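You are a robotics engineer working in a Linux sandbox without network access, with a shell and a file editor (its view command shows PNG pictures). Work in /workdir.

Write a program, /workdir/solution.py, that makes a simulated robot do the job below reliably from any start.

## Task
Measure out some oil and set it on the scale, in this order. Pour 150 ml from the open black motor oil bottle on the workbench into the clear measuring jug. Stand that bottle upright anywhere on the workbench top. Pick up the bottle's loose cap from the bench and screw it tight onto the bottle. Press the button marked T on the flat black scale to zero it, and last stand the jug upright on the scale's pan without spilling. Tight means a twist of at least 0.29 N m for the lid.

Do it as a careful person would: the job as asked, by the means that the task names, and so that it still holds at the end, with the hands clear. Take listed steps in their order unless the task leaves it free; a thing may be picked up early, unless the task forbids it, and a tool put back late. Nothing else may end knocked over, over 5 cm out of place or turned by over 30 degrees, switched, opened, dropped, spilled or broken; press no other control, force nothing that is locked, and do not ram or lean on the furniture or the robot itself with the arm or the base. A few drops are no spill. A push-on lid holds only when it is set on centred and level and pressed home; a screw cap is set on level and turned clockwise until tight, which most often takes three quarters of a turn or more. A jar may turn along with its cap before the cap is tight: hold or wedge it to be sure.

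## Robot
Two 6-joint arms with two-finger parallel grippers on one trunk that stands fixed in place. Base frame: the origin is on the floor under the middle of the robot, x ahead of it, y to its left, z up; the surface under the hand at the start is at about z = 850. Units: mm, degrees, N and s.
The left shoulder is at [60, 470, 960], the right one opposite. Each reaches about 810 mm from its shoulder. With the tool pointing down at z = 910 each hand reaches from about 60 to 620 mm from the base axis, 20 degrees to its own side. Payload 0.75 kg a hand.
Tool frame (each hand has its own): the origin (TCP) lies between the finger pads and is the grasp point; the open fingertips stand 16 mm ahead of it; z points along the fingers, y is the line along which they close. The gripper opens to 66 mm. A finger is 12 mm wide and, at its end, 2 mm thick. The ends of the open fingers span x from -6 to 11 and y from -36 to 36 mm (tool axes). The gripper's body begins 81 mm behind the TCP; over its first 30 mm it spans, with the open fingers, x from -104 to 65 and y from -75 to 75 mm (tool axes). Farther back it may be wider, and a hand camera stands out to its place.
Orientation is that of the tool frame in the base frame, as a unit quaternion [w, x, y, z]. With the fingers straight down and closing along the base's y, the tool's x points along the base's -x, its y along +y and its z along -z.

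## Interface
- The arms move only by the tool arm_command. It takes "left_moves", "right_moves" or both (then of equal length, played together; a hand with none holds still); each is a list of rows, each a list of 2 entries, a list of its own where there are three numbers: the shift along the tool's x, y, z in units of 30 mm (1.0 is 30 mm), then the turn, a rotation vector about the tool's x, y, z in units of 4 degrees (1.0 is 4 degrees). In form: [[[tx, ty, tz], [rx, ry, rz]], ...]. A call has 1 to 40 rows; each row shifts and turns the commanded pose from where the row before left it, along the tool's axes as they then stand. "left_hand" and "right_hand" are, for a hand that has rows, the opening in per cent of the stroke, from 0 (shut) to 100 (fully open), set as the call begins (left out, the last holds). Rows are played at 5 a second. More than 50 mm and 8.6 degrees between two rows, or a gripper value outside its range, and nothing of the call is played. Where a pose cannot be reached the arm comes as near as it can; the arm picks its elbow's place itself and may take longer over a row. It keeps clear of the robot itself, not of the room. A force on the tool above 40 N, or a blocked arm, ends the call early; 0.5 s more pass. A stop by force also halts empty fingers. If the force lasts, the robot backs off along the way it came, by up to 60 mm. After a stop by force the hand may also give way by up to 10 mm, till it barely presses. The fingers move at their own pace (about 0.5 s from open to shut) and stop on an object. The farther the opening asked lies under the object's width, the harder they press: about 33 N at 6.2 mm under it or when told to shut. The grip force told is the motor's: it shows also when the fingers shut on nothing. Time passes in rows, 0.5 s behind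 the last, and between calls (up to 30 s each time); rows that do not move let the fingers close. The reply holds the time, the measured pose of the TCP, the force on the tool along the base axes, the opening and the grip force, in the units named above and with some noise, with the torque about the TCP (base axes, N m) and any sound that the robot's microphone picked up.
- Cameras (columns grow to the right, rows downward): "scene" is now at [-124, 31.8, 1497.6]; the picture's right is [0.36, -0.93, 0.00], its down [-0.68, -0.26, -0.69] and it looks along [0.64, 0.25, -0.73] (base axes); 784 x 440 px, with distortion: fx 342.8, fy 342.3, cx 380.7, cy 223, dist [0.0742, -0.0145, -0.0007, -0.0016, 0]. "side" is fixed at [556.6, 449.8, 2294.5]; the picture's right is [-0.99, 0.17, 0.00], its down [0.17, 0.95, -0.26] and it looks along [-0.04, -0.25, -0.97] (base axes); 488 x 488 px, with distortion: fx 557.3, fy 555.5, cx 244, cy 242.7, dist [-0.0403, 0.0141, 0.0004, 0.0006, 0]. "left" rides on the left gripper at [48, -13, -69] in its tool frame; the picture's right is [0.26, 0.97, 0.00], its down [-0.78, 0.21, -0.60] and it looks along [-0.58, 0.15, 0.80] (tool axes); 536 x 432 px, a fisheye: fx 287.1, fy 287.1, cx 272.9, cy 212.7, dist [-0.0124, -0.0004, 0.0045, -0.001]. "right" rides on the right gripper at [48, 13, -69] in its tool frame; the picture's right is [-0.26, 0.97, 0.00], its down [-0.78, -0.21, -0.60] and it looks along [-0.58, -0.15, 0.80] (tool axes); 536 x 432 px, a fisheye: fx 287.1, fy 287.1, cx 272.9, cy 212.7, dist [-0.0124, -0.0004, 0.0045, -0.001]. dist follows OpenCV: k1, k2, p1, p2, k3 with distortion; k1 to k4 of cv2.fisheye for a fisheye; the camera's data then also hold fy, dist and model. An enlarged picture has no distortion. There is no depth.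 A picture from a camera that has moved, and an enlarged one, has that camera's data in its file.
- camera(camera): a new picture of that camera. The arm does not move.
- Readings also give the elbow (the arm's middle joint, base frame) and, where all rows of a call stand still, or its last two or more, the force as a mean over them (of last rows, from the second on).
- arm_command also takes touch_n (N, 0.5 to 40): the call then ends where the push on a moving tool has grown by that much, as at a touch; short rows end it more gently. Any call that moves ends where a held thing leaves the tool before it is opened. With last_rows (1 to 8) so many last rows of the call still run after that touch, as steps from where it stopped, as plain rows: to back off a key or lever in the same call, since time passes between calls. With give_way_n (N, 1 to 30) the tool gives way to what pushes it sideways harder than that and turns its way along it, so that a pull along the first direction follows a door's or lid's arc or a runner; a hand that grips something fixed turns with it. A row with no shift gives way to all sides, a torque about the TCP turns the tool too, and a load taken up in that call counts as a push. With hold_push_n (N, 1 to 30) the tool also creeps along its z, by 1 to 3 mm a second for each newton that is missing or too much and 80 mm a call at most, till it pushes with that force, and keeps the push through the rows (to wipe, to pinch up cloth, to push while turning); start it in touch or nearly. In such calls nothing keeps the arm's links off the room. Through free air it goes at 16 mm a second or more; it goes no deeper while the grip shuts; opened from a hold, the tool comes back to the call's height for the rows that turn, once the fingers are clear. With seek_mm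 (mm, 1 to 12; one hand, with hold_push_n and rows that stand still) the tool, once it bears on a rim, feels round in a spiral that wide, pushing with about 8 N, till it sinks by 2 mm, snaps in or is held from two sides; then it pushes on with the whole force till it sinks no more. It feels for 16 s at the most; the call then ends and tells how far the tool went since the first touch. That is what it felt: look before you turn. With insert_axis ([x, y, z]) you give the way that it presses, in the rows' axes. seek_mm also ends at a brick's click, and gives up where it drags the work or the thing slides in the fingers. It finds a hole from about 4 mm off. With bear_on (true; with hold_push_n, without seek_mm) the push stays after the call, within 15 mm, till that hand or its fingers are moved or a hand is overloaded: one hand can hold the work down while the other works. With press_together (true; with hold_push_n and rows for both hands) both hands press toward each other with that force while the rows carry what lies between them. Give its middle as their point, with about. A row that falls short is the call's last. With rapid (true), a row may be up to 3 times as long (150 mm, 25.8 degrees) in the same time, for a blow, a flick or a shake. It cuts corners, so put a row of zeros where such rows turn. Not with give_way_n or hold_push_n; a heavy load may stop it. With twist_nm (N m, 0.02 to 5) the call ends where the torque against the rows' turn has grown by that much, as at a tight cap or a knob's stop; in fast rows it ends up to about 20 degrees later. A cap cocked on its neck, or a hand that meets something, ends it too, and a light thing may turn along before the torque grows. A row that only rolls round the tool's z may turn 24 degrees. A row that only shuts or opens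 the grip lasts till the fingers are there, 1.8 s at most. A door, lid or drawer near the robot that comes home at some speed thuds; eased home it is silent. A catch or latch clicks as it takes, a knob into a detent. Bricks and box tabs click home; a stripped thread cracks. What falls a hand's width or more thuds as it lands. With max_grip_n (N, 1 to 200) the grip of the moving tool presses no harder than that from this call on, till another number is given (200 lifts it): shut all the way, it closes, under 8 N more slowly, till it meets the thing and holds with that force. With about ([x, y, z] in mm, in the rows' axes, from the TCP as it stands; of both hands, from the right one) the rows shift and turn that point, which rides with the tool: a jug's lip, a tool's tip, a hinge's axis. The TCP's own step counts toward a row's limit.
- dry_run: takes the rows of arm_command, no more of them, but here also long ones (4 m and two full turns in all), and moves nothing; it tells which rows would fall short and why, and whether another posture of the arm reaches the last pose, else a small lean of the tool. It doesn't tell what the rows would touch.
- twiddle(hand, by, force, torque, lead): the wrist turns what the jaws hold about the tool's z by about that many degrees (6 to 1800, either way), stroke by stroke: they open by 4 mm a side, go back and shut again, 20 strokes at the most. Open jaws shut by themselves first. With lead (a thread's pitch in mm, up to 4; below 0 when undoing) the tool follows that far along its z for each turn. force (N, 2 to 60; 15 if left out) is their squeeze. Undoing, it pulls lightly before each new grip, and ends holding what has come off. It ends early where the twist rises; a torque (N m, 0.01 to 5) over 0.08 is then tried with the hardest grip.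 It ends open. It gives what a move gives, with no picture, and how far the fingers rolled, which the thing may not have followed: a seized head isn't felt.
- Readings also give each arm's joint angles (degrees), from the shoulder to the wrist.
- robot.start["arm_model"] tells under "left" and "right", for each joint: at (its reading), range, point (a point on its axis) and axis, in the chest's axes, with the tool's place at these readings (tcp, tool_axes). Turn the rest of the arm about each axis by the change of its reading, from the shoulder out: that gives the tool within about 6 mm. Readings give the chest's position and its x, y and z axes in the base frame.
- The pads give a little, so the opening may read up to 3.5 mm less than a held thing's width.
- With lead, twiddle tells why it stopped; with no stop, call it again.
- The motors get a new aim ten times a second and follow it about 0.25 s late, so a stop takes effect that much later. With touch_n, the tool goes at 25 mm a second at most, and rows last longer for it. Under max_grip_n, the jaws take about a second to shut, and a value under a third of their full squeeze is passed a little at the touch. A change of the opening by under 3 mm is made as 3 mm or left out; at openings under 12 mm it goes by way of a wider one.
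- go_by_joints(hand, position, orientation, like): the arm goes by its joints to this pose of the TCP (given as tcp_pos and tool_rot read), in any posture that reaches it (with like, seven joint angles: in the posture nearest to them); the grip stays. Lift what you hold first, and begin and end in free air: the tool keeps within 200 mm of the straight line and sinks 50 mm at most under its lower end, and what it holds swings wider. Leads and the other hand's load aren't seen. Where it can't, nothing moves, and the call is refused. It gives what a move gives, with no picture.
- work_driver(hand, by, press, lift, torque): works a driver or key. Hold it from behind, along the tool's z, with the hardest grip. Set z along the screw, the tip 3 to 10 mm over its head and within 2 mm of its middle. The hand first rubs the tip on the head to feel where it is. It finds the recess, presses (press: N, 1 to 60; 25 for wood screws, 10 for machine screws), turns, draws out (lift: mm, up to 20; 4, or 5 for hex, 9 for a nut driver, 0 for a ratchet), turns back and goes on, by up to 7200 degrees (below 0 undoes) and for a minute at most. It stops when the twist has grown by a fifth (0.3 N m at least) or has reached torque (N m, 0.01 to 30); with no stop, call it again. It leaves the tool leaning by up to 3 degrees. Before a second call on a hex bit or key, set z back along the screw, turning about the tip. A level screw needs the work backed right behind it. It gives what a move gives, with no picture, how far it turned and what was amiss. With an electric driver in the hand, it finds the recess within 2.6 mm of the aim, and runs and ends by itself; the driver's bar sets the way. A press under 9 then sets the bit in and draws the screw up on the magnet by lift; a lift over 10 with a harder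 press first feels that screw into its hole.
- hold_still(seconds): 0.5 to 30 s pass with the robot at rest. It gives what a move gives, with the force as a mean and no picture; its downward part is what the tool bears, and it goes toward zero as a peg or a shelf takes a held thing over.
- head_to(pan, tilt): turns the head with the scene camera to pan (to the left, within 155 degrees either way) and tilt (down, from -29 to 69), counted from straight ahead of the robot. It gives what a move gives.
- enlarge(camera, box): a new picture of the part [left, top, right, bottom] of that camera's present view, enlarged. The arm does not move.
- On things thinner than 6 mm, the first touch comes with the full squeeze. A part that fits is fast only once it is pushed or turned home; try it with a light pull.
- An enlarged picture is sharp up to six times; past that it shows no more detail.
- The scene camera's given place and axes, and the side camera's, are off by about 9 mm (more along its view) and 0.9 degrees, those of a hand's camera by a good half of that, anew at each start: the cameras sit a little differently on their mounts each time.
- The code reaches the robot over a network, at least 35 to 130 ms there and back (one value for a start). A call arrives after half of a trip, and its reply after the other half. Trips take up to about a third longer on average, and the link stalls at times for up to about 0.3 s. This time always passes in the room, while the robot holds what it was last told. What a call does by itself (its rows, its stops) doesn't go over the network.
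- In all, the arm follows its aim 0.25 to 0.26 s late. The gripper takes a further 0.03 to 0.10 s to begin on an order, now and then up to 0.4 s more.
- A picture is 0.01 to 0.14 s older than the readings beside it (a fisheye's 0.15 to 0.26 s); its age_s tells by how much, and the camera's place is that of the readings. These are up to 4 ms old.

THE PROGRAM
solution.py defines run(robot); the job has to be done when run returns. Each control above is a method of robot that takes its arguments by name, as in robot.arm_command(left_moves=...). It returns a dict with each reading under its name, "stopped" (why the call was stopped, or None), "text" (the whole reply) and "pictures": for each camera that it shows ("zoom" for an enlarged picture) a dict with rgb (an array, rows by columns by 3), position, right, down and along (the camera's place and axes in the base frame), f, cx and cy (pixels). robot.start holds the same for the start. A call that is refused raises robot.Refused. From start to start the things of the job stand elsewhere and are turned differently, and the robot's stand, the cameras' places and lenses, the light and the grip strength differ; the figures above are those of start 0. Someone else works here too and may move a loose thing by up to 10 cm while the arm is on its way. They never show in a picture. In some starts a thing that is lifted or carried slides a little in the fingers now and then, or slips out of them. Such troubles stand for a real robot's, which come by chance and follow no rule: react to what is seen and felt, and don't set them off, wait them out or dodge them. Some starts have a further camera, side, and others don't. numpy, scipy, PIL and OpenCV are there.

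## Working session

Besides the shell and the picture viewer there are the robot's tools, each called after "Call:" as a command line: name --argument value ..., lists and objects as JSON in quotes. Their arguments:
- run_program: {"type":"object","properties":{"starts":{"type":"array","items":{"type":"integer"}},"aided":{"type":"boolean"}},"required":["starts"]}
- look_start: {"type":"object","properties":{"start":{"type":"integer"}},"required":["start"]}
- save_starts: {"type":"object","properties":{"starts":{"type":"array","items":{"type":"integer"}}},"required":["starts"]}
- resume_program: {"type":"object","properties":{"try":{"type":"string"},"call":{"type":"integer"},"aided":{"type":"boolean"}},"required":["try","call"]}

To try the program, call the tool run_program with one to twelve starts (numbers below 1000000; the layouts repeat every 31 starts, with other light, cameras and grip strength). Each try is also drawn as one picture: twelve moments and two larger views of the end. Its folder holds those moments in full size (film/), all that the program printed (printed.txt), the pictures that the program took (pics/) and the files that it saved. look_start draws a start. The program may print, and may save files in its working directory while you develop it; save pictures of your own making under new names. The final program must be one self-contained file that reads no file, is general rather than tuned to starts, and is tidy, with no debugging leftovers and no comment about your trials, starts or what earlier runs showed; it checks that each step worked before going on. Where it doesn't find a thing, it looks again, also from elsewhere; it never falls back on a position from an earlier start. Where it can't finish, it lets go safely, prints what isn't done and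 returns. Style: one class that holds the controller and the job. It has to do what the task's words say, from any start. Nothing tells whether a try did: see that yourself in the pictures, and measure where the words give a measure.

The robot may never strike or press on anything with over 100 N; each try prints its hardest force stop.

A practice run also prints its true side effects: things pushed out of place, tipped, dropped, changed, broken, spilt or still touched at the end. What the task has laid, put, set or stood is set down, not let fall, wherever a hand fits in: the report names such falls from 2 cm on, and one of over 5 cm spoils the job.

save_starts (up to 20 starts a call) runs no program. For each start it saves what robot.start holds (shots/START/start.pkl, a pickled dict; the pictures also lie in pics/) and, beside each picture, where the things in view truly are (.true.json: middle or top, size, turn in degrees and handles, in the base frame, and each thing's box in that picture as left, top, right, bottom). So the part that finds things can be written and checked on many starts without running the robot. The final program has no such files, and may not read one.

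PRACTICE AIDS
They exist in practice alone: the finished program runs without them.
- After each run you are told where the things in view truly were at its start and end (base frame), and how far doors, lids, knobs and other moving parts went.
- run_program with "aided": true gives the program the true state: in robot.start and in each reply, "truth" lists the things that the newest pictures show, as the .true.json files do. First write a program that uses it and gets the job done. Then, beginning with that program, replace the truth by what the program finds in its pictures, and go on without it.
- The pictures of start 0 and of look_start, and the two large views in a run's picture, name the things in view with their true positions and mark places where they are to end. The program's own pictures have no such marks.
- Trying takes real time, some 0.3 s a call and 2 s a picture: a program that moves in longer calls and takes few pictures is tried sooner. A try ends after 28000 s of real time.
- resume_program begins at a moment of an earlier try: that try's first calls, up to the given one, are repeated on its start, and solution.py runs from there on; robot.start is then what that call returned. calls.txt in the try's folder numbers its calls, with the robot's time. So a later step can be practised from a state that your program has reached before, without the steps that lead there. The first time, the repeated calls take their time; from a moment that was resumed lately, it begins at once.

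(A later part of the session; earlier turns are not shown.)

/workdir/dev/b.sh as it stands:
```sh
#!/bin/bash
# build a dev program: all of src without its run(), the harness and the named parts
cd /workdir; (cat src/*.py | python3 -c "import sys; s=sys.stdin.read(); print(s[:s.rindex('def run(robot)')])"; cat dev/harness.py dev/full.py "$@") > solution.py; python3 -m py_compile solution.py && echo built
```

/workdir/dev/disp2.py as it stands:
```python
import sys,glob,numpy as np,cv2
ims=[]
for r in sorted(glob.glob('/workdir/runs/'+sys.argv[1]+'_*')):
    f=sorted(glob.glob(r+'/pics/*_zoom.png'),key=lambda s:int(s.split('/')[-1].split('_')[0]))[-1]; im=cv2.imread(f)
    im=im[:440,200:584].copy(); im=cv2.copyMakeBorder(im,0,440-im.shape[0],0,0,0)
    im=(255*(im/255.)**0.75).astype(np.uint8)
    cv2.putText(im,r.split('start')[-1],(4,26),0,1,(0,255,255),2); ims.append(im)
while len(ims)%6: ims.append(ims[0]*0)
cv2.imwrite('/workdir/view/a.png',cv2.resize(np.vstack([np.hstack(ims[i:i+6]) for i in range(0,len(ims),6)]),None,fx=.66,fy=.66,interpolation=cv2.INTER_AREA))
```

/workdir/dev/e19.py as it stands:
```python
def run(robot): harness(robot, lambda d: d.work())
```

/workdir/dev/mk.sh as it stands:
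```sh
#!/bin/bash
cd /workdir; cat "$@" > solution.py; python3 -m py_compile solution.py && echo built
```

Call:
run_program --starts '[3025,3027,3029,3030,3031,3033,3034,3036,3007,3010,3011,3015]'

```text
start 3025: the program ran to its end; ended at 534 s after 411 calls; force stops 0; side effects: none; picture: runs/042_start3025/film.png
truly, at the start (base frame, mm): motor oil bottle middle [473.0, 304.0, 961.0], turned 29.0 degrees; measuring jug middle [364.0, 68.0, 922.0], turned -160.0 degrees; workbench top top [780.0, -270.0, 850.0], turned -90.0 degrees; parts scale tare button middle [314.0, -195.0, 869.0], slid to -0.0 (shut 0.0, open 2.0); parts scale pan top [418.0, -140.0, 868.0], turned -90.0 degrees; lid middle [350.0, 220.0, 861.0], turned -90.0 degrees; plastic tag middle [581.0, -369.0, 851.0], turned -90.0 degrees; terminal clamp bolt middle [631.0, -488.0, 861.0], turned to -0.0 degrees (shut 0.0, open 720.0); battery terminal clamp middle [632.0, -508.0, 859.0], turned -98.0 degrees; red box flap middle [627.0, -490.0, 851.0], turned -90.0 degrees
truly, at the end (base frame, mm): motor oil bottle middle [343.0, 131.0, 961.0], turned 50.0 degrees; measuring jug middle [412.0, -134.0, 940.0], turned -170.0 degrees; workbench top top [780.0, -270.0, 850.0], turned -90.0 degrees; parts scale tare button middle [314.0, -195.0, 869.0], slid to -0.0 (shut 0.0, open 2.0); parts scale pan top [418.0, -140.0, 868.0], turned -90.0 degrees; vice jaw middle [270.0, 610.0, 920.0], slid to 0.0 (shut 0.0, open 80.0); vice screw bar middle [195.0, 610.0, 896.0], turned to 0.0 degrees (shut 0.0, open 200.0)
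truly, parts that move: parts scale tare button slides from 0 (shut) to 2 (open) mm: -0 at the start, -0 to 2 on the way, -0 at the end; terminal clamp bolt turns from 0 (shut) to 720 (open) degrees: -0 at the start, -0 to -0 on the way, -0 at the end; vice jaw slides from 0 (shut) to 80 (open) mm: 0 at the start, 0 to 0 on the way, 0 at the end; vice screw bar turns from 0 (shut) to 200 (open) degrees: 0 at the start, 0 to 0 on the way, 0 at the end; purple battery pack release button slides from 0 (shut) to 3 (open) mm: -0 at the start, -0 to -0 on the way, -0 at the end; black card end turns from 0 (shut) to 150 (open) degrees: 0 at the start, 0 to 0 on the way, 0 at the end; black card end turns from 0 (shut) to 150 (open) degrees: 0 at the start, 0 to 0 on the way, 0 at the end; black card end turns from 0 (shut) to 150 (open) degrees: 0 at the start, 0 to 0 on the way, 0 at the end
Poured about 154 ml.
The job is done.

start 3027: the program ran to its end; ended at 482 s after 393 calls; force stops 0; side effects: none; picture: runs/042_start3027/film.png
truly, at the start (base frame, mm): motor oil bottle middle [425.0, 255.0, 961.0], turned 127.0 degrees; measuring jug middle [439.0, -72.0, 922.0], turned -6.0 degrees; parts scale tare button middle [414.0, -345.0, 869.0], slid to -0.0 (shut 0.0, open 2.0); parts scale pan top [518.0, -290.0, 868.0], turned -90.0 degrees; vice jaw middle [370.0, 460.0, 920.0], slid to 0.0 (shut 0.0, open 80.0); vice screw bar middle [295.0, 460.0, 896.0], turned to 0.0 degrees (shut 0.0, open 200.0); parts scale middle [500.0, -290.0, 859.0], turned -90.0 degrees
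truly, at the end (base frame, mm): motor oil bottle middle [442.0, 208.0, 961.0], turned -132.0 degrees; measuring jug middle [531.0, -294.0, 940.0], turned -32.0 degrees; workbench top top [880.0, -420.0, 850.0], turned -90.0 degrees; parts scale tare button middle [414.0, -345.0, 869.0], slid to -0.0 (shut 0.0, open 2.0); parts scale pan top [518.0, -290.0, 868.0], turned -90.0 degrees; vice jaw middle [370.0, 460.0, 920.0], slid to 0.0 (shut 0.0, open 80.0); vice screw bar middle [295.0, 460.0, 896.0], turned to 0.0 degrees (shut 0.0, open 200.0)
truly, parts that move: parts scale tare button slides from 0 (shut) to 2 (open) mm: -0 at the start, -0 to 2 on the way, -0 at the end; vice jaw slides from 0 (shut) to 80 (open) mm: 0 at the start, 0 to 0 on the way, 0 at the end; vice screw bar turns from 0 (shut) to 200 (open) degrees: 0 at the start, 0 to 0 on the way, 0 at the end; black card end turns from 0 (shut) to 150 (open) degrees: 0 at the start, 0 to 0 on the way, 0 at the end; purple battery pack release button slides from 0 (shut) to 3 (open) mm: -0 at the start, -0 to -0 on the way, -0 at the end; terminal clamp bolt turns from 0 (shut) to 720 (open) degrees: -0 at the start, -0 to -0 on the way, -0 at the end; round cream release button slides from 0 (shut) to 4 (open) mm: -0 at the start, -0 to -0 on the way, -0 at the end; black card end turns from 0 (shut) to 150 (open) degrees: 0 at the start, 0 to 0 on the way, 0 at the end
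Poured about 147 ml.
The job is done.

start 3029: the program ran to its end; ended at 566 s after 425 calls; force stops 0; side effects: none; picture: runs/042_start3029/film.png
truly, at the start (base frame, mm): motor oil bottle middle [485.0, 337.0, 961.0], turned -137.0 degrees; measuring jug middle [333.0, 105.0, 922.0], turned 0.0 degrees; workbench top top [780.0, -220.0, 850.0], turned -90.0 degrees; parts scale tare button middle [314.0, -145.0, 869.0], slid to -0.0 (shut 0.0, open 2.0); parts scale pan top [418.0, -90.0, 868.0], turned -90.0 degrees; lid middle [350.0, 270.0, 861.0], turned -90.0 degrees; plastic tag middle [581.0, -319.0, 851.0], turned -90.0 degrees; terminal clamp bolt middle [631.0, -438.0, 861.0], turned to -0.0 degrees (shut 0.0, open 720.0); battery terminal clamp middle [632.0, -458.0, 859.0], turned -98.0 degrees; red box flap middle [627.0, -440.0, 851.0], turned -90.0 degrees
truly, at the end (base frame, mm): motor oil bottle middle [351.0, 174.0, 961.0], turned -128.0 degrees; measuring jug middle [432.0, -80.0, 940.0], turned 38.0 degrees; workbench top top [780.0, -220.0, 850.0], turned -90.0 degrees; parts scale tare button middle [314.0, -145.0, 869.0], slid to -0.0 (shut 0.0, open 2.0); parts scale pan top [418.0, -90.0, 868.0], turned -90.0 degrees; vice jaw middle [270.0, 660.0, 920.0], slid to 0.0 (shut 0.0, open 80.0); vice screw bar middle [195.0, 660.0, 896.0], turned to 0.0 degrees (shut 0.0, open 200.0); spare purple pack release button middle [603.0, -702.0, 892.0], slid to -0.0 (shut 0.0, open 3.0)
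truly, parts that move: parts scale tare button slides from 0 (shut) to 2 (open) mm: -0 at the start, -0 to 2 on the way, -0 at the end; terminal clamp bolt turns from 0 (shut) to 720 (open) degrees: -0 at the start, -0 to -0 on the way, -0 at the end; vice jaw slides from 0 (shut) to 80 (open) mm: 0 at the start, 0 to 0 on the way, 0 at the end; vice screw bar turns from 0 (shut) to 200 (open) degrees: 0 at the start, 0 to 0 on the way, 0 at the end; black card end turns from 0 (shut) to 150 (open) degrees: 0 at the start, 0 to 0 on the way, 0 at the end; purple battery pack release button slides from 0 (shut) to 3 (open) mm: -0 at the start, -0 to -0 on the way, -0 at the end; black card end turns from 0 (shut) to 150 (open) degrees: 0 at the start, 0 to 0 on the way, 0 at the end; black card end turns from 0 (shut) to 150 (open) degrees: 0 at the start, 0 to 0 on the way, 0 at the end
Poured about 150 ml.
The job is done.

start 3030: the program ran to its end; ended at 478 s after 397 calls; force stops 0; side effects: none; picture: runs/042_start3030/film.png
truly, at the start (base frame, mm): motor oil bottle middle [465.0, 349.0, 961.0], turned 136.0 degrees; measuring jug middle [459.0, 16.0, 922.0], turned 65.0 degrees; parts scale tare button middle [414.0, -245.0, 869.0], slid to -0.0 (shut 0.0, open 2.0); parts scale pan top [518.0, -190.0, 868.0], turned -90.0 degrees; lid middle [450.0, 170.0, 861.0], turned -90.0 degrees
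truly, at the end (base frame, mm): motor oil bottle middle [439.0, 208.0, 961.0], turned -133.0 degrees; measuring jug middle [533.0, -163.0, 940.0], turned 74.0 degrees; parts scale tare button middle [414.0, -245.0, 869.0], slid to -0.0 (shut 0.0, open 2.0); parts scale pan top [518.0, -190.0, 868.0], turned -90.0 degrees; vice jaw middle [370.0, 560.0, 920.0], slid to 0.0 (shut 0.0, open 80.0); vice screw bar middle [295.0, 560.0, 896.0], turned to 0.0 degrees (shut 0.0, open 200.0)
truly, parts that move: parts scale tare button slides from 0 (shut) to 2 (open) mm: -0 at the start, -0 to 2 on the way, -0 at the end; vice jaw slides from 0 (shut) to 80 (open) mm: 0 at the start, 0 to 0 on the way, 0 at the end; vice screw bar turns from 0 (shut) to 200 (open) degrees: 0 at the start, 0 to 0 on the way, 0 at the end; purple battery pack release button slides from 0 (shut) to 3 (open) mm: -0 at the start, -0 to -0 on the way, -0 at the end; terminal clamp bolt turns from 0 (shut) to 720 (open) degrees: -0 at the start, -0 to -0 on the way, -0 at the end; round cream release button slides from 0 (shut) to 4 (open) mm: -0 at the start, -0 to -0 on the way, -0 at the end; black card end turns from 0 (shut) to 150 (open) degrees: 0 at the start, 0 to 0 on the way, 0 at the end; black card end turns from 0 (shut) to 150 (open) degrees: 0 at the start, 0 to 0 on the way, 0 at the end
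Poured about 147 ml.
The job is done.

start 3031: the program ran to its end; ended at 512 s after 418 calls; force stops 0; side effects: none; picture: runs/042_start3031/film.png
truly, at the start (base frame, mm): motor oil bottle middle [454.0, 451.0, 961.0], turned -70.0 degrees; measuring jug middle [338.0, 67.0, 922.0], turned -142.0 degrees; workbench top top [780.0, -270.0, 850.0], turned -90.0 degrees; parts scale tare button middle [314.0, -195.0, 869.0], slid to -0.0 (shut 0.0, open 2.0); parts scale pan top [418.0, -140.0, 868.0], turned -90.0 degrees; lid middle [350.0, 220.0, 861.0], turned -90.0 degrees; plastic tag middle [581.0, -369.0, 851.0], turned -90.0 degrees; terminal clamp bolt middle [631.0, -488.0, 861.0], turned to -0.0 degrees (shut 0.0, open 720.0); battery terminal clamp middle [632.0, -508.0, 859.0], turned -98.0 degrees; red box flap middle [627.0, -490.0, 851.0], turned -90.0 degrees
truly, at the end (base frame, mm): motor oil bottle middle [337.0, 130.0, 961.0], turned 64.0 degrees; measuring jug middle [410.0, -143.0, 940.0], turned -150.0 degrees; workbench top top [780.0, -270.0, 850.0], turned -90.0 degrees; parts scale tare button middle [314.0, -195.0, 869.0], slid to -0.0 (shut 0.0, open 2.0); parts scale pan top [418.0, -140.0, 868.0], turned -90.0 degrees; vice jaw middle [270.0, 610.0, 920.0], slid to 0.0 (shut 0.0, open 80.0); vice screw bar middle [195.0, 610.0, 896.0], turned to 0.0 degrees (shut 0.0, open 200.0)
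truly, parts that move: parts scale tare button slides from 0 (shut) to 2 (open) mm: -0 at the start, -0 to 2 on the way, -0 at the end; terminal clamp bolt turns from 0 (shut) to 720 (open) degrees: -0 at the start, -0 to -0 on the way, -0 at the end; vice jaw slides from 0 (shut) to 80 (open) mm: 0 at the start, 0 to 0 on the way, 0 at the end; vice screw bar turns from 0 (shut) to 200 (open) degrees: 0 at the start, 0 to 0 on the way, 0 at the end; purple battery pack release button slides from 0 (shut) to 3 (open) mm: -0 at the start, -0 to -0 on the way, -0 at the end; black card end turns from 0 (shut) to 150 (open) degrees: 0 at the start, 0 to 0 on the way, 0 at the end; round cream release button slides from 0 (shut) to 4 (open) mm: -0 at the start, -0 to -0 on the way, -0 at the end; black card end turns from 0 (shut) to 150 (open) degrees: 0 at the start, 0 to 0 on the way, 0 at the end
Poured about 155 ml.
The job is done.

start 3033: the program ran to its end; ended at 484 s after 408 calls; force stops 0; side effects: none; picture: runs/042_start3033/film.png
truly, at the start (base frame, mm): motor oil bottle middle [461.0, 410.0, 961.0], turned -52.0 degrees; measuring jug middle [457.0, 62.0, 922.0], turned -105.0 degrees; workbench top top [780.0, -270.0, 850.0], turned -90.0 degrees; parts scale tare button middle [314.0, -195.0, 869.0], slid to -0.0 (shut 0.0, open 2.0); parts scale pan top [418.0, -140.0, 868.0], turned -90.0 degrees; lid middle [350.0, 220.0, 861.0], turned -90.0 degrees; plastic tag middle [581.0, -369.0, 851.0], turned -90.0 degrees; terminal clamp bolt middle [631.0, -488.0, 861.0], turned to -0.0 degrees (shut 0.0, open 720.0); battery terminal clamp middle [632.0, -508.0, 859.0], turned -98.0 degrees; red box flap middle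 [627.0, -490.0, 851.0], turned -90.0 degrees
truly, at the end (base frame, mm): motor oil bottle middle [334.0, 123.0, 961.0], turned -115.0 degrees; measuring jug middle [414.0, -150.0, 940.0], turned -120.0 degrees; workbench top top [780.0, -270.0, 850.0], turned -90.0 degrees; parts scale tare button middle [314.0, -195.0, 869.0], slid to -0.0 (shut 0.0, open 2.0); parts scale pan top [418.0, -140.0, 868.0], turned -90.0 degrees; vice jaw middle [270.0, 610.0, 920.0], slid to 0.0 (shut 0.0, open 80.0); vice screw bar middle [195.0, 610.0, 896.0], turned to 0.0 degrees (shut 0.0, open 200.0)
truly, parts that move: parts scale tare button slides from 0 (shut) to 2 (open) mm: -0 at the start, -0 to 2 on the way, -0 at the end; terminal clamp bolt turns from 0 (shut) to 720 (open) degrees: -0 at the start, -0 to -0 on the way, -0 at the end; vice jaw slides from 0 (shut) to 80 (open) mm: 0 at the start, 0 to 0 on the way, 0 at the end; vice screw bar turns from 0 (shut) to 200 (open) degrees: 0 at the start, 0 to 0 on the way, 0 at the end; purple battery pack release button slides from 0 (shut) to 3 (open) mm: -0 at the start, -0 to -0 on the way, -0 at the end; black card end turns from 0 (shut) to 150 (open) degrees: 0 at the start, 0 to 0 on the way, 0 at the end; black card end turns from 0 (shut) to 150 (open) degrees: 0 at the start, 0 to 0 on the way, 0 at the end; black card end turns from 0 (shut) to 150 (open) degrees: 0 at the start, 0 to 0 on the way, 0 at the end
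Poured about 148 ml.
The job is done.

start 3034: the program ran to its end; ended at 534 s after 437 calls; force stops 1, the hardest at 40 N; side effects: none; picture: runs/042_start3034/film.png
truly, at the start (base frame, mm): motor oil bottle middle [468.0, 497.0, 961.0], turned 46.0 degrees; measuring jug middle [325.0, 128.0, 922.0], turned -70.0 degrees; parts scale tare button middle [314.0, -145.0, 869.0], slid to -0.0 (shut 0.0, open 2.0); parts scale pan top [418.0, -90.0, 868.0], turned -90.0 degrees; lid middle [350.0, 270.0, 861.0], turned -90.0 degrees; vice jaw middle [270.0, 660.0, 920.0], slid to 0.0 (shut 0.0, open 80.0); plastic tag middle [581.0, -319.0, 851.0], turned -90.0 degrees; terminal clamp bolt middle [631.0, -438.0, 861.0], turned to -0.0 degrees (shut 0.0, open 720.0); battery terminal clamp middle [632.0, -458.0, 859.0], turned -98.0 degrees; red box flap middle [627.0, -440.0, 851.0], turned -90.0 degrees
truly, at the end (base frame, mm): motor oil bottle middle [329.0, 101.0, 961.0], turned -100.0 degrees; measuring jug middle [433.0, -99.0, 940.0], turned -31.0 degrees; parts scale tare button middle [314.0, -145.0, 869.0], slid to -0.0 (shut 0.0, open 2.0); parts scale pan top [418.0, -90.0, 868.0], turned -90.0 degrees; vice jaw middle [270.0, 660.0, 920.0], slid to 0.0 (shut 0.0, open 80.0); vice screw bar middle [195.0, 660.0, 896.0], turned to 0.0 degrees (shut 0.0, open 200.0)
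truly, parts that move: parts scale tare button slides from 0 (shut) to 2 (open) mm: -0 at the start, -0 to 2 on the way, -0 at the end; vice jaw slides from 0 (shut) to 80 (open) mm: 0 at the start, 0 to 0 on the way, 0 at the end; terminal clamp bolt turns from 0 (shut) to 720 (open) degrees: -0 at the start, -0 to -0 on the way, -0 at the end; vice screw bar turns from 0 (shut) to 200 (open) degrees: 0 at the start, 0 to 0 on the way, 0 at the end; black card end turns from 0 (shut) to 150 (open) degrees: 0 at the start, 0 to 0 on the way, 0 at the end; purple battery pack release button slides from 0 (shut) to 3 (open) mm: -0 at the start, -0 to -0 on the way, -0 at the end; black card end turns from 0 (shut) to 150 (open) degrees: 0 at the start, 0 to 0 on the way, 0 at the end; black card end turns from 0 (shut) to 150 (open) degrees: 0 at the start, 0 to 0 on the way, 0 at the end
Poured about 148 ml.
The job is done.

start 3036: the program ran to its end; ended at 531 s after 441 calls; force stops 0; side effects: none; picture: runs/042_start3036/film.png
truly, at the start (base frame, mm): motor oil bottle middle [392.0, 395.0, 961.0], turned 159.0 degrees; measuring jug middle [401.0, 133.0, 922.0], turned -48.0 degrees; parts scale tare button middle [314.0, -145.0, 869.0], slid to -0.0 (shut 0.0, open 2.0); parts scale pan top [418.0, -90.0, 868.0], turned -90.0 degrees; lid middle [350.0, 270.0, 861.0], turned -90.0 degrees; plastic tag middle [581.0, -319.0, 851.0], turned -90.0 degrees; terminal clamp bolt middle [631.0, -438.0, 861.0], turned to -0.0 degrees (shut 0.0, open 720.0); battery terminal clamp middle [632.0, -458.0, 859.0], turned -98.0 degrees; red box flap middle [627.0, -440.0, 851.0], turned -90.0 degrees
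truly, at the end (base frame, mm): motor oil bottle middle [333.0, 112.0, 961.0], turned 77.0 degrees; measuring jug middle [429.0, -102.0, 940.0], turned -59.0 degrees; workbench top top [780.0, -220.0, 850.0], turned -90.0 degrees; parts scale tare button middle [314.0, -145.0, 869.0], slid to -0.0 (shut 0.0, open 2.0); parts scale pan top [418.0, -90.0, 868.0], turned -90.0 degrees; vice jaw middle [270.0, 660.0, 920.0], slid to 0.0 (shut 0.0, open 80.0); vice screw bar middle [195.0, 660.0, 896.0], turned to 0.0 degrees (shut 0.0, open 200.0)
truly, parts that move: parts scale tare button slides from 0 (shut) to 2 (open) mm: -0 at the start, -0 to 2 on the way, -0 at the end; terminal clamp bolt turns from 0 (shut) to 720 (open) degrees: -0 at the start, -0 to -0 on the way, -0 at the end; vice jaw slides from 0 (shut) to 80 (open) mm: 0 at the start, 0 to 0 on the way, 0 at the end; vice screw bar turns from 0 (shut) to 200 (open) degrees: 0 at the start, 0 to 0 on the way, 0 at the end; black card end turns from 0 (shut) to 150 (open) degrees: 0 at the start, 0 to 0 on the way, 0 at the end; purple battery pack release button slides from 0 (shut) to 3 (open) mm: -0 at the start, -0 to -0 on the way, -0 at the end; black card end turns from 0 (shut) to 150 (open) degrees: 0 at the start, 0 to 0 on the way, 0 at the end; black card end turns from 0 (shut) to 150 (open) degrees: 0 at the start, 0 to 0 on the way, 0 at the end
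Poured about 144 ml.
The job is done.

start 3007: the program ran to its end; ended at 568 s after 465 calls; force stops 0; side effects: none; picture: runs/042_start3007/film.png
truly, at the start (base frame, mm): motor oil bottle middle [473.0, 503.0, 961.0], turned -159.0 degrees; measuring jug middle [404.0, 122.0, 922.0], turned 29.0 degrees; parts scale tare button middle [314.0, -145.0, 869.0], slid to -0.0 (shut 0.0, open 2.0); parts scale pan top [418.0, -90.0, 868.0], turned -90.0 degrees; lid middle [350.0, 270.0, 861.0], turned -90.0 degrees; plastic tag middle [581.0, -319.0, 851.0], turned -90.0 degrees; terminal clamp bolt middle [631.0, -438.0, 861.0], turned to -0.0 degrees (shut 0.0, open 720.0); battery terminal clamp middle [632.0, -458.0, 859.0], turned -98.0 degrees; red box flap middle [627.0, -440.0, 851.0], turned -90.0 degrees
truly, at the end (base frame, mm): motor oil bottle middle [344.0, 171.0, 961.0], turned -129.0 degrees; measuring jug middle [436.0, -86.0, 940.0], turned 10.0 degrees; workbench top top [780.0, -220.0, 850.0], turned -90.0 degrees; parts scale tare button middle [314.0, -145.0, 869.0], slid to -0.0 (shut 0.0, open 2.0); parts scale pan top [418.0, -90.0, 868.0], turned -90.0 degrees; vice jaw middle [270.0, 660.0, 920.0], slid to 0.0 (shut 0.0, open 80.0); vice screw bar middle [195.0, 660.0, 896.0], turned to 0.0 degrees (shut 0.0, open 200.0)
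truly, parts that move: parts scale tare button slides from 0 (shut) to 2 (open) mm: -0 at the start, -0 to 2 on the way, -0 at the end; terminal clamp bolt turns from 0 (shut) to 720 (open) degrees: -0 at the start, -0 to -0 on the way, -0 at the end; vice jaw slides from 0 (shut) to 80 (open) mm: 0 at the start, 0 to 0 on the way, 0 at the end; vice screw bar turns from 0 (shut) to 200 (open) degrees: 0 at the start, 0 to 0 on the way, 0 at the end; black card end turns from 0 (shut) to 150 (open) degrees: 0 at the start, 0 to 0 on the way, 0 at the end; purple battery pack release button slides from 0 (shut) to 3 (open) mm: -0 at the start, -0 to -0 on the way, -0 at the end; black card end turns from 0 (shut) to 150 (open) degrees: 0 at the start, 0 to 0 on the way, 0 at the end; black card end turns from 0 (shut) to 150 (open) degrees: 0 at the start, 0 to 0 on the way, 0 at the end
Poured about 153 ml.
The job is done.

start 3010: the program ran to its end; ended at 525 s after 419 calls; force stops 0; side effects: none; picture: runs/042_start3010/film.png
truly, at the start (base frame, mm): motor oil bottle middle [447.0, 528.0, 961.0], turned -9.0 degrees; measuring jug middle [385.0, 191.0, 922.0], turned -153.0 degrees; parts scale tare button middle [264.0, -95.0, 869.0], slid to -0.0 (shut 0.0, open 2.0); parts scale pan top [368.0, -40.0, 868.0], turned -90.0 degrees; lid middle [300.0, 320.0, 861.0], turned -90.0 degrees; spare purple pack release button middle [553.0, -652.0, 892.0], slid to -0.0 (shut 0.0, open 3.0); battery terminal clamp middle [582.0, -408.0, 859.0], turned -98.0 degrees; terminal clamp bolt middle [581.0, -388.0, 861.0], turned to -0.0 degrees (shut 0.0, open 720.0); red box flap middle [577.0, -390.0, 851.0], turned -90.0 degrees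; round cream release button middle [624.0, -386.0, 900.0], slid to -0.0 (shut 0.0, open 4.0); plastic tag middle [531.0, -269.0, 851.0], turned -90.0 degrees
truly, at the end (base frame, mm): motor oil bottle middle [292.0, 189.0, 961.0], turned 42.0 degrees; measuring jug middle [366.0, -39.0, 940.0], turned 133.0 degrees; workbench top top [730.0, -170.0, 850.0], turned -90.0 degrees; parts scale tare button middle [264.0, -95.0, 869.0], slid to -0.0 (shut 0.0, open 2.0); parts scale pan top [368.0, -40.0, 868.0], turned -90.0 degrees; vice jaw middle [220.0, 710.0, 920.0], slid to 0.0 (shut 0.0, open 80.0); vice screw bar middle [145.0, 710.0, 896.0], turned to 0.0 degrees (shut 0.0, open 200.0); spare purple pack release button middle [553.0, -652.0, 892.0], slid to -0.0 (shut 0.0, open 3.0); spare cover bolt middle [530.0, 590.0, 863.0], turned -90.0 degrees
truly, parts that move: parts scale tare button slides from 0 (shut) to 2 (open) mm: -0 at the start, -0 to 2 on the way, -0 at the end; spare purple pack release button slides from 0 (shut) to 3 (open) mm: -0 at the start, -0 to -0 on the way, -0 at the end; terminal clamp bolt turns from 0 (shut) to 720 (open) degrees: -0 at the start, -0 to -0 on the way, -0 at the end; round cream release button slides from 0 (shut) to 4 (open) mm: -0 at the start, -0 to -0 on the way, -0 at the end; vice jaw slides from 0 (shut) to 80 (open) mm: 0 at the start, 0 to 0 on the way, 0 at the end; vice screw bar turns from 0 (shut) to 200 (open) degrees: 0 at the start, 0 to 0 on the way, 0 at the end; purple battery pack release button slides from 0 (shut) to 3 (open) mm: -0 at the start, -0 to -0 on the way, -0 at the end; black card end turns from 0 (shut) to 150 (open) degrees: 0 at the start, 0 to 0 on the way, 0 at the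 end
Poured about 153 ml.
The job is done.

start 3011: the program ran to its end; ended at 556 s after 405 calls; force stops 2, the hardest at 40 N; side effects: none; picture: runs/042_start3011/film.png
truly, at the start (base frame, mm): motor oil bottle middle [389.0, 433.0, 961.0], turned 93.0 degrees; measuring jug middle [463.0, 177.0, 922.0], turned -76.0 degrees; parts scale tare button middle [314.0, -145.0, 869.0], slid to -0.0 (shut 0.0, open 2.0); parts scale pan top [418.0, -90.0, 868.0], turned -90.0 degrees; lid middle [350.0, 270.0, 861.0], turned -90.0 degrees; plastic tag middle [581.0, -319.0, 851.0], turned -90.0 degrees; terminal clamp bolt middle [631.0, -438.0, 861.0], turned to -0.0 degrees (shut 0.0, open 720.0); battery terminal clamp middle [632.0, -458.0, 859.0], turned -98.0 degrees; vice jaw middle [270.0, 660.0, 920.0], slid to 0.0 (shut 0.0, open 80.0); red box flap middle [627.0, -440.0, 851.0], turned -90.0 degrees
truly, at the end (base frame, mm): motor oil bottle middle [340.0, 101.0, 961.0], turned 113.0 degrees; measuring jug middle [429.0, -103.0, 940.0], turned -49.0 degrees; workbench top top [780.0, -220.0, 850.0], turned -90.0 degrees; parts scale tare button middle [314.0, -145.0, 869.0], slid to -0.0 (shut 0.0, open 2.0); parts scale pan top [418.0, -90.0, 868.0], turned -90.0 degrees; vice jaw middle [270.0, 660.0, 920.0], slid to 0.0 (shut 0.0, open 80.0); vice screw bar middle [195.0, 660.0, 896.0], turned to 0.0 degrees (shut 0.0, open 200.0)
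truly, parts that move: parts scale tare button slides from 0 (shut) to 2 (open) mm: -0 at the start, -0 to 2 on the way, -0 at the end; terminal clamp bolt turns from 0 (shut) to 720 (open) degrees: -0 at the start, -0 to -0 on the way, -0 at the end; vice jaw slides from 0 (shut) to 80 (open) mm: 0 at the start, 0 to 0 on the way, 0 at the end; vice screw bar turns from 0 (shut) to 200 (open) degrees: 0 at the start, 0 to 0 on the way, 0 at the end; black card end turns from 0 (shut) to 150 (open) degrees: 0 at the start, 0 to 0 on the way, 0 at the end; purple battery pack release button slides from 0 (shut) to 3 (open) mm: -0 at the start, -0 to -0 on the way, -0 at the end; black card end turns from 0 (shut) to 150 (open) degrees: 0 at the start, 0 to 0 on the way, 0 at the end; black card end turns from 0 (shut) to 150 (open) degrees: 0 at the start, 0 to 0 on the way, 0 at the end
Poured about 151 ml.
The job is done.

start 3015: the program ran to its end; ended at 474 s after 383 calls; force stops 0; side effects: none; picture: runs/042_start3015/film.png
truly, at the start (base frame, mm): motor oil bottle middle [434.0, 376.0, 961.0], turned -31.0 degrees; measuring jug middle [416.0, 63.0, 922.0], turned 126.0 degrees; workbench top top [780.0, -270.0, 850.0], turned -90.0 degrees; parts scale tare button middle [314.0, -195.0, 869.0], slid to -0.0 (shut 0.0, open 2.0); parts scale pan top [418.0, -140.0, 868.0], turned -90.0 degrees; lid middle [350.0, 220.0, 861.0], turned -90.0 degrees; plastic tag middle [581.0, -369.0, 851.0], turned -90.0 degrees; terminal clamp bolt middle [631.0, -488.0, 861.0], turned to -0.0 degrees (shut 0.0, open 720.0); battery terminal clamp middle [632.0, -508.0, 859.0], turned -98.0 degrees; red box flap middle [627.0, -490.0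, 851.0], turned -90.0 degrees
truly, at the end (base frame, mm): motor oil bottle middle [351.0, 207.0, 961.0], turned 37.0 degrees; measuring jug middle [416.0, -122.0, 940.0], turned 115.0 degrees; workbench top top [780.0, -270.0, 850.0], turned -90.0 degrees; parts scale tare button middle [314.0, -195.0, 869.0], slid to -0.0 (shut 0.0, open 2.0); parts scale pan top [418.0, -140.0, 868.0], turned -90.0 degrees; vice jaw middle [270.0, 610.0, 920.0], slid to 0.0 (shut 0.0, open 80.0); vice screw bar middle [195.0, 610.0, 896.0], turned to 0.0 degrees (shut 0.0, open 200.0); lid middle [351.0, 207.0, 1066.0], turned -133.0 degrees
truly, parts that move: parts scale tare button slides from 0 (shut) to 2 (open) mm: -0 at the start, -0 to 2 on the way, -0 at the end; terminal clamp bolt turns from 0 (shut) to 720 (open) degrees: -0 at the start, -0 to -0 on the way, -0 at the end; vice jaw slides from 0 (shut) to 80 (open) mm: 0 at the start, 0 to 0 on the way, 0 at the end; vice screw bar turns from 0 (shut) to 200 (open) degrees: 0 at the start, 0 to 0 on the way, 0 at the end; purple battery pack release button slides from 0 (shut) to 3 (open) mm: -0 at the start, -0 to -0 on the way, -0 at the end; black card end turns from 0 (shut) to 150 (open) degrees: 0 at the start, 0 to 0 on the way, 0 at the end; black card end turns from 0 (shut) to 150 (open) degrees: 0 at the start, 0 to 0 on the way, 0 at the end; black card end turns from 0 (shut) to 150 (open) degrees: 0 at the start, 0 to 0 on the way, 0 at the end
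Poured about 152 ml.
The job is done.
```

```bash
cd /workdir && python3 dev/disp2.py 042 && cat > dev/ends.py <<'EOF'
import sys,glob,numpy as np,cv2
ims=[]
for r in sorted(glob.glob('/workdir/runs/'+sys.argv[1]+'_*')):
    im=cv2.imread(r+'/film.png')[620:980,0:640].copy()
    im=cv2.imread(sorted(glob.glob(r+'/film/*'))[11]) if len(sys.argv)>2 else im
    cv2.putText(im,r.split('start')[-1],(4,26),0,1,(0,255,255),2); ims.append(im)
while len(ims)%3: ims.append(ims[0]*0)
M=np.vstack([np.hstack(ims[i:i+3]) for i in range(0,len(ims),3)])
cv2.imwrite('/workdir/view/b.png',cv2.resize(M,None,fx=1500/M.shape[1],fy=1500/M.shape[1],interpolation=cv2.INTER_AREA))
EOF
ls runs/042_start3011/film; python3 dev/ends.py 042 x
```

```text
00_0s.png
01_24s.png
02_55s.png
03_79s.png
04_113s.png
05_126s.png
06_173s.png
07_210s.png
08_261s.png
09_336s.png
10_451s.png
11_556s.png
```

View /workdir/view/a.png

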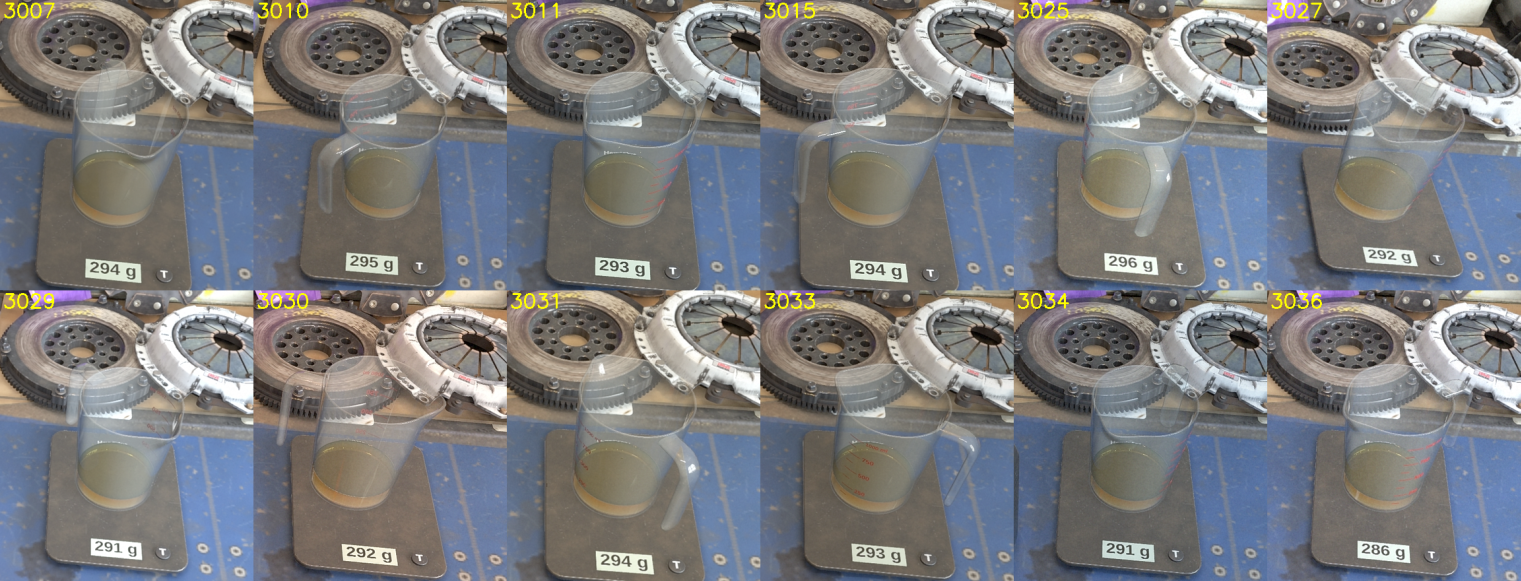

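View /workdir/view/b.png

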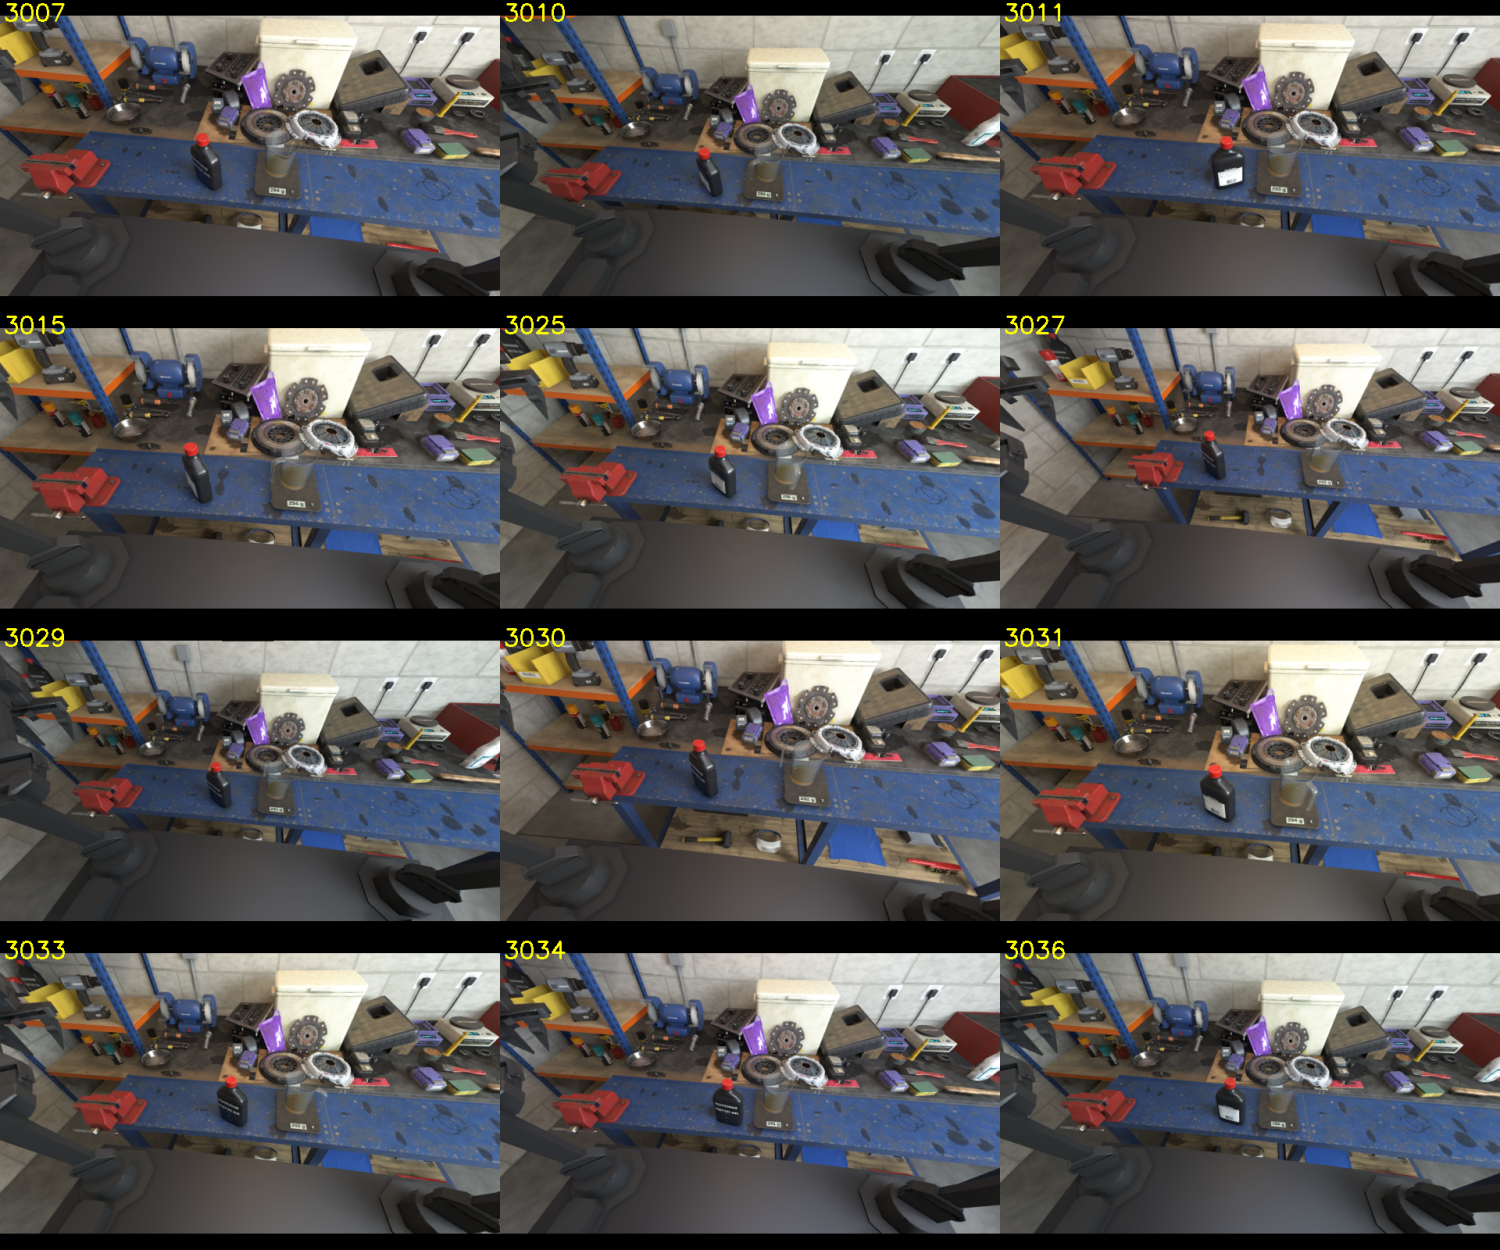

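```bash
cd /workdir && dev/b.sh dev/e19.py
```

```text
built
```

Call:
run_program --starts '[3011,3034]'

```text
start 3011: the program ran to its end; ended at 621 s after 467 calls; force stops 2, the hardest at 40 N; side effects: none; picture: runs/043_start3011/film.png
truly, at the start (base frame, mm): motor oil bottle middle [389.0, 433.0, 961.0], turned 93.0 degrees; measuring jug middle [463.0, 177.0, 922.0], turned -76.0 degrees; parts scale tare button middle [314.0, -145.0, 869.0], slid to -0.0 (shut 0.0, open 2.0); parts scale pan top [418.0, -90.0, 868.0], turned -90.0 degrees; lid middle [350.0, 270.0, 861.0], turned -90.0 degrees; plastic tag middle [581.0, -319.0, 851.0], turned -90.0 degrees; terminal clamp bolt middle [631.0, -438.0, 861.0], turned to -0.0 degrees (shut 0.0, open 720.0); battery terminal clamp middle [632.0, -458.0, 859.0], turned -98.0 degrees; vice jaw middle [270.0, 660.0, 920.0], slid to 0.0 (shut 0.0, open 80.0); red box flap middle [627.0, -440.0, 851.0], turned -90.0 degrees
truly, at the end (base frame, mm): motor oil bottle middle [342.0, 104.0, 961.0], turned 118.0 degrees; measuring jug middle [430.0, -106.0, 940.0], turned -52.0 degrees; workbench top top [780.0, -220.0, 850.0], turned -90.0 degrees; parts scale tare button middle [314.0, -145.0, 869.0], slid to -0.0 (shut 0.0, open 2.0); parts scale pan top [418.0, -90.0, 868.0], turned -90.0 degrees; vice jaw middle [270.0, 660.0, 920.0], slid to 0.0 (shut 0.0, open 80.0); vice screw bar middle [195.0, 660.0, 896.0], turned to 0.0 degrees (shut 0.0, open 200.0)
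truly, parts that move: parts scale tare button slides from 0 (shut) to 2 (open) mm: -0 at the start, -0 to 2 on the way, -0 at the end; terminal clamp bolt turns from 0 (shut) to 720 (open) degrees: -0 at the start, -0 to -0 on the way, -0 at the end; vice jaw slides from 0 (shut) to 80 (open) mm: 0 at the start, 0 to 0 on the way, 0 at the end; vice screw bar turns from 0 (shut) to 200 (open) degrees: 0 at the start, 0 to 0 on the way, 0 at the end; black card end turns from 0 (shut) to 150 (open) degrees: 0 at the start, 0 to 0 on the way, 0 at the end; purple battery pack release button slides from 0 (shut) to 3 (open) mm: -0 at the start, -0 to -0 on the way, -0 at the end; black card end turns from 0 (shut) to 150 (open) degrees: 0 at the start, 0 to 0 on the way, 0 at the end; black card end turns from 0 (shut) to 150 (open) degrees: 0 at the start, 0 to 0 on the way, 0 at the end

start 3034: the program ran to its end; ended at 525 s after 439 calls; force stops 0; side effects: none; picture: runs/043_start3034/film.png
truly, at the start (base frame, mm): motor oil bottle middle [468.0, 497.0, 961.0], turned 46.0 degrees; measuring jug middle [325.0, 128.0, 922.0], turned -70.0 degrees; parts scale tare button middle [314.0, -145.0, 869.0], slid to -0.0 (shut 0.0, open 2.0); parts scale pan top [418.0, -90.0, 868.0], turned -90.0 degrees; lid middle [350.0, 270.0, 861.0], turned -90.0 degrees; vice jaw middle [270.0, 660.0, 920.0], slid to 0.0 (shut 0.0, open 80.0); plastic tag middle [581.0, -319.0, 851.0], turned -90.0 degrees; terminal clamp bolt middle [631.0, -438.0, 861.0], turned to -0.0 degrees (shut 0.0, open 720.0); battery terminal clamp middle [632.0, -458.0, 859.0], turned -98.0 degrees; red box flap middle [627.0, -440.0, 851.0], turned -90.0 degrees
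truly, at the end (base frame, mm): motor oil bottle middle [332.0, 103.0, 961.0], turned -102.0 degrees; measuring jug middle [431.0, -99.0, 940.0], turned -31.0 degrees; parts scale tare button middle [314.0, -145.0, 869.0], slid to -0.0 (shut 0.0, open 2.0); parts scale pan top [418.0, -90.0, 868.0], turned -90.0 degrees; vice jaw middle [270.0, 660.0, 920.0], slid to 0.0 (shut 0.0, open 80.0); vice screw bar middle [195.0, 660.0, 896.0], turned to 0.0 degrees (shut 0.0, open 200.0)
truly, parts that move: parts scale tare button slides from 0 (shut) to 2 (open) mm: -0 at the start, -0 to 2 on the way, -0 at the end; vice jaw slides from 0 (shut) to 80 (open) mm: 0 at the start, 0 to 0 on the way, 0 at the end; terminal clamp bolt turns from 0 (shut) to 720 (open) degrees: -0 at the start, -0 to -0 on the way, -0 at the end; vice screw bar turns from 0 (shut) to 200 (open) degrees: 0 at the start, 0 to 0 on the way, 0 at the end; black card end turns from 0 (shut) to 150 (open) degrees: 0 at the start, 0 to 0 on the way, 0 at the end; purple battery pack release button slides from 0 (shut) to 3 (open) mm: -0 at the start, -0 to -0 on the way, -0 at the end; black card end turns from 0 (shut) to 150 (open) degrees: 0 at the start, 0 to 0 on the way, 0 at the end; black card end turns from 0 (shut) to 150 (open) degrees: 0 at the start, 0 to 0 on the way, 0 at the end
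```

```bash
cd /workdir && dev/mk.sh src/*.py; cmp solution.py final_042.py; f=runs/043_start3011/out.txt; grep -n -E "Mishap|=== STEP|Poured|job is|Not done" $f; grep -n -i "TEXT" $f | cut -c1-260 | head -40
```

```text
built
1:=== STEP prepare t 0.0 real 0
27:=== STEP pour_oil t 99.4 real 113
204:Poured about 144 ml.
212:=== STEP stand_bottle t 291.9 real 430
234:=== STEP tighten_cap t 315.5 real 454
407:=== STEP zero_scale t 538.2 real 703
429:=== STEP weigh_jug t 562.1 real 724
479:The job is done.
384:#388   TEXT ['stopped in row 17 (left hand): the torque grew by the amount asked; the commanded pose is now the measured one'] stopped in row 17 (left hand): the torque grew by the amount asked; the commanded pose is now the measured one
421:#422   TEXT ['heard: click'] None
456:#450   TEXT ['stopped in row 2 (left hand): the force on the tool passed its limit at 40 N (the readings are from after the stop); the commanded pose is now the measured one'] stopped in row 2 (left hand): the force on the tool passed its limit at 40 N (th
458:#451   TEXT ['stopped in row 1 (left hand): the force on the tool passed its limit at 40 N (the readings are from after the stop); the commanded pose is now the measured one'] stopped in row 1 (left hand): the force on the tool passed its limit at 40 N (th
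```

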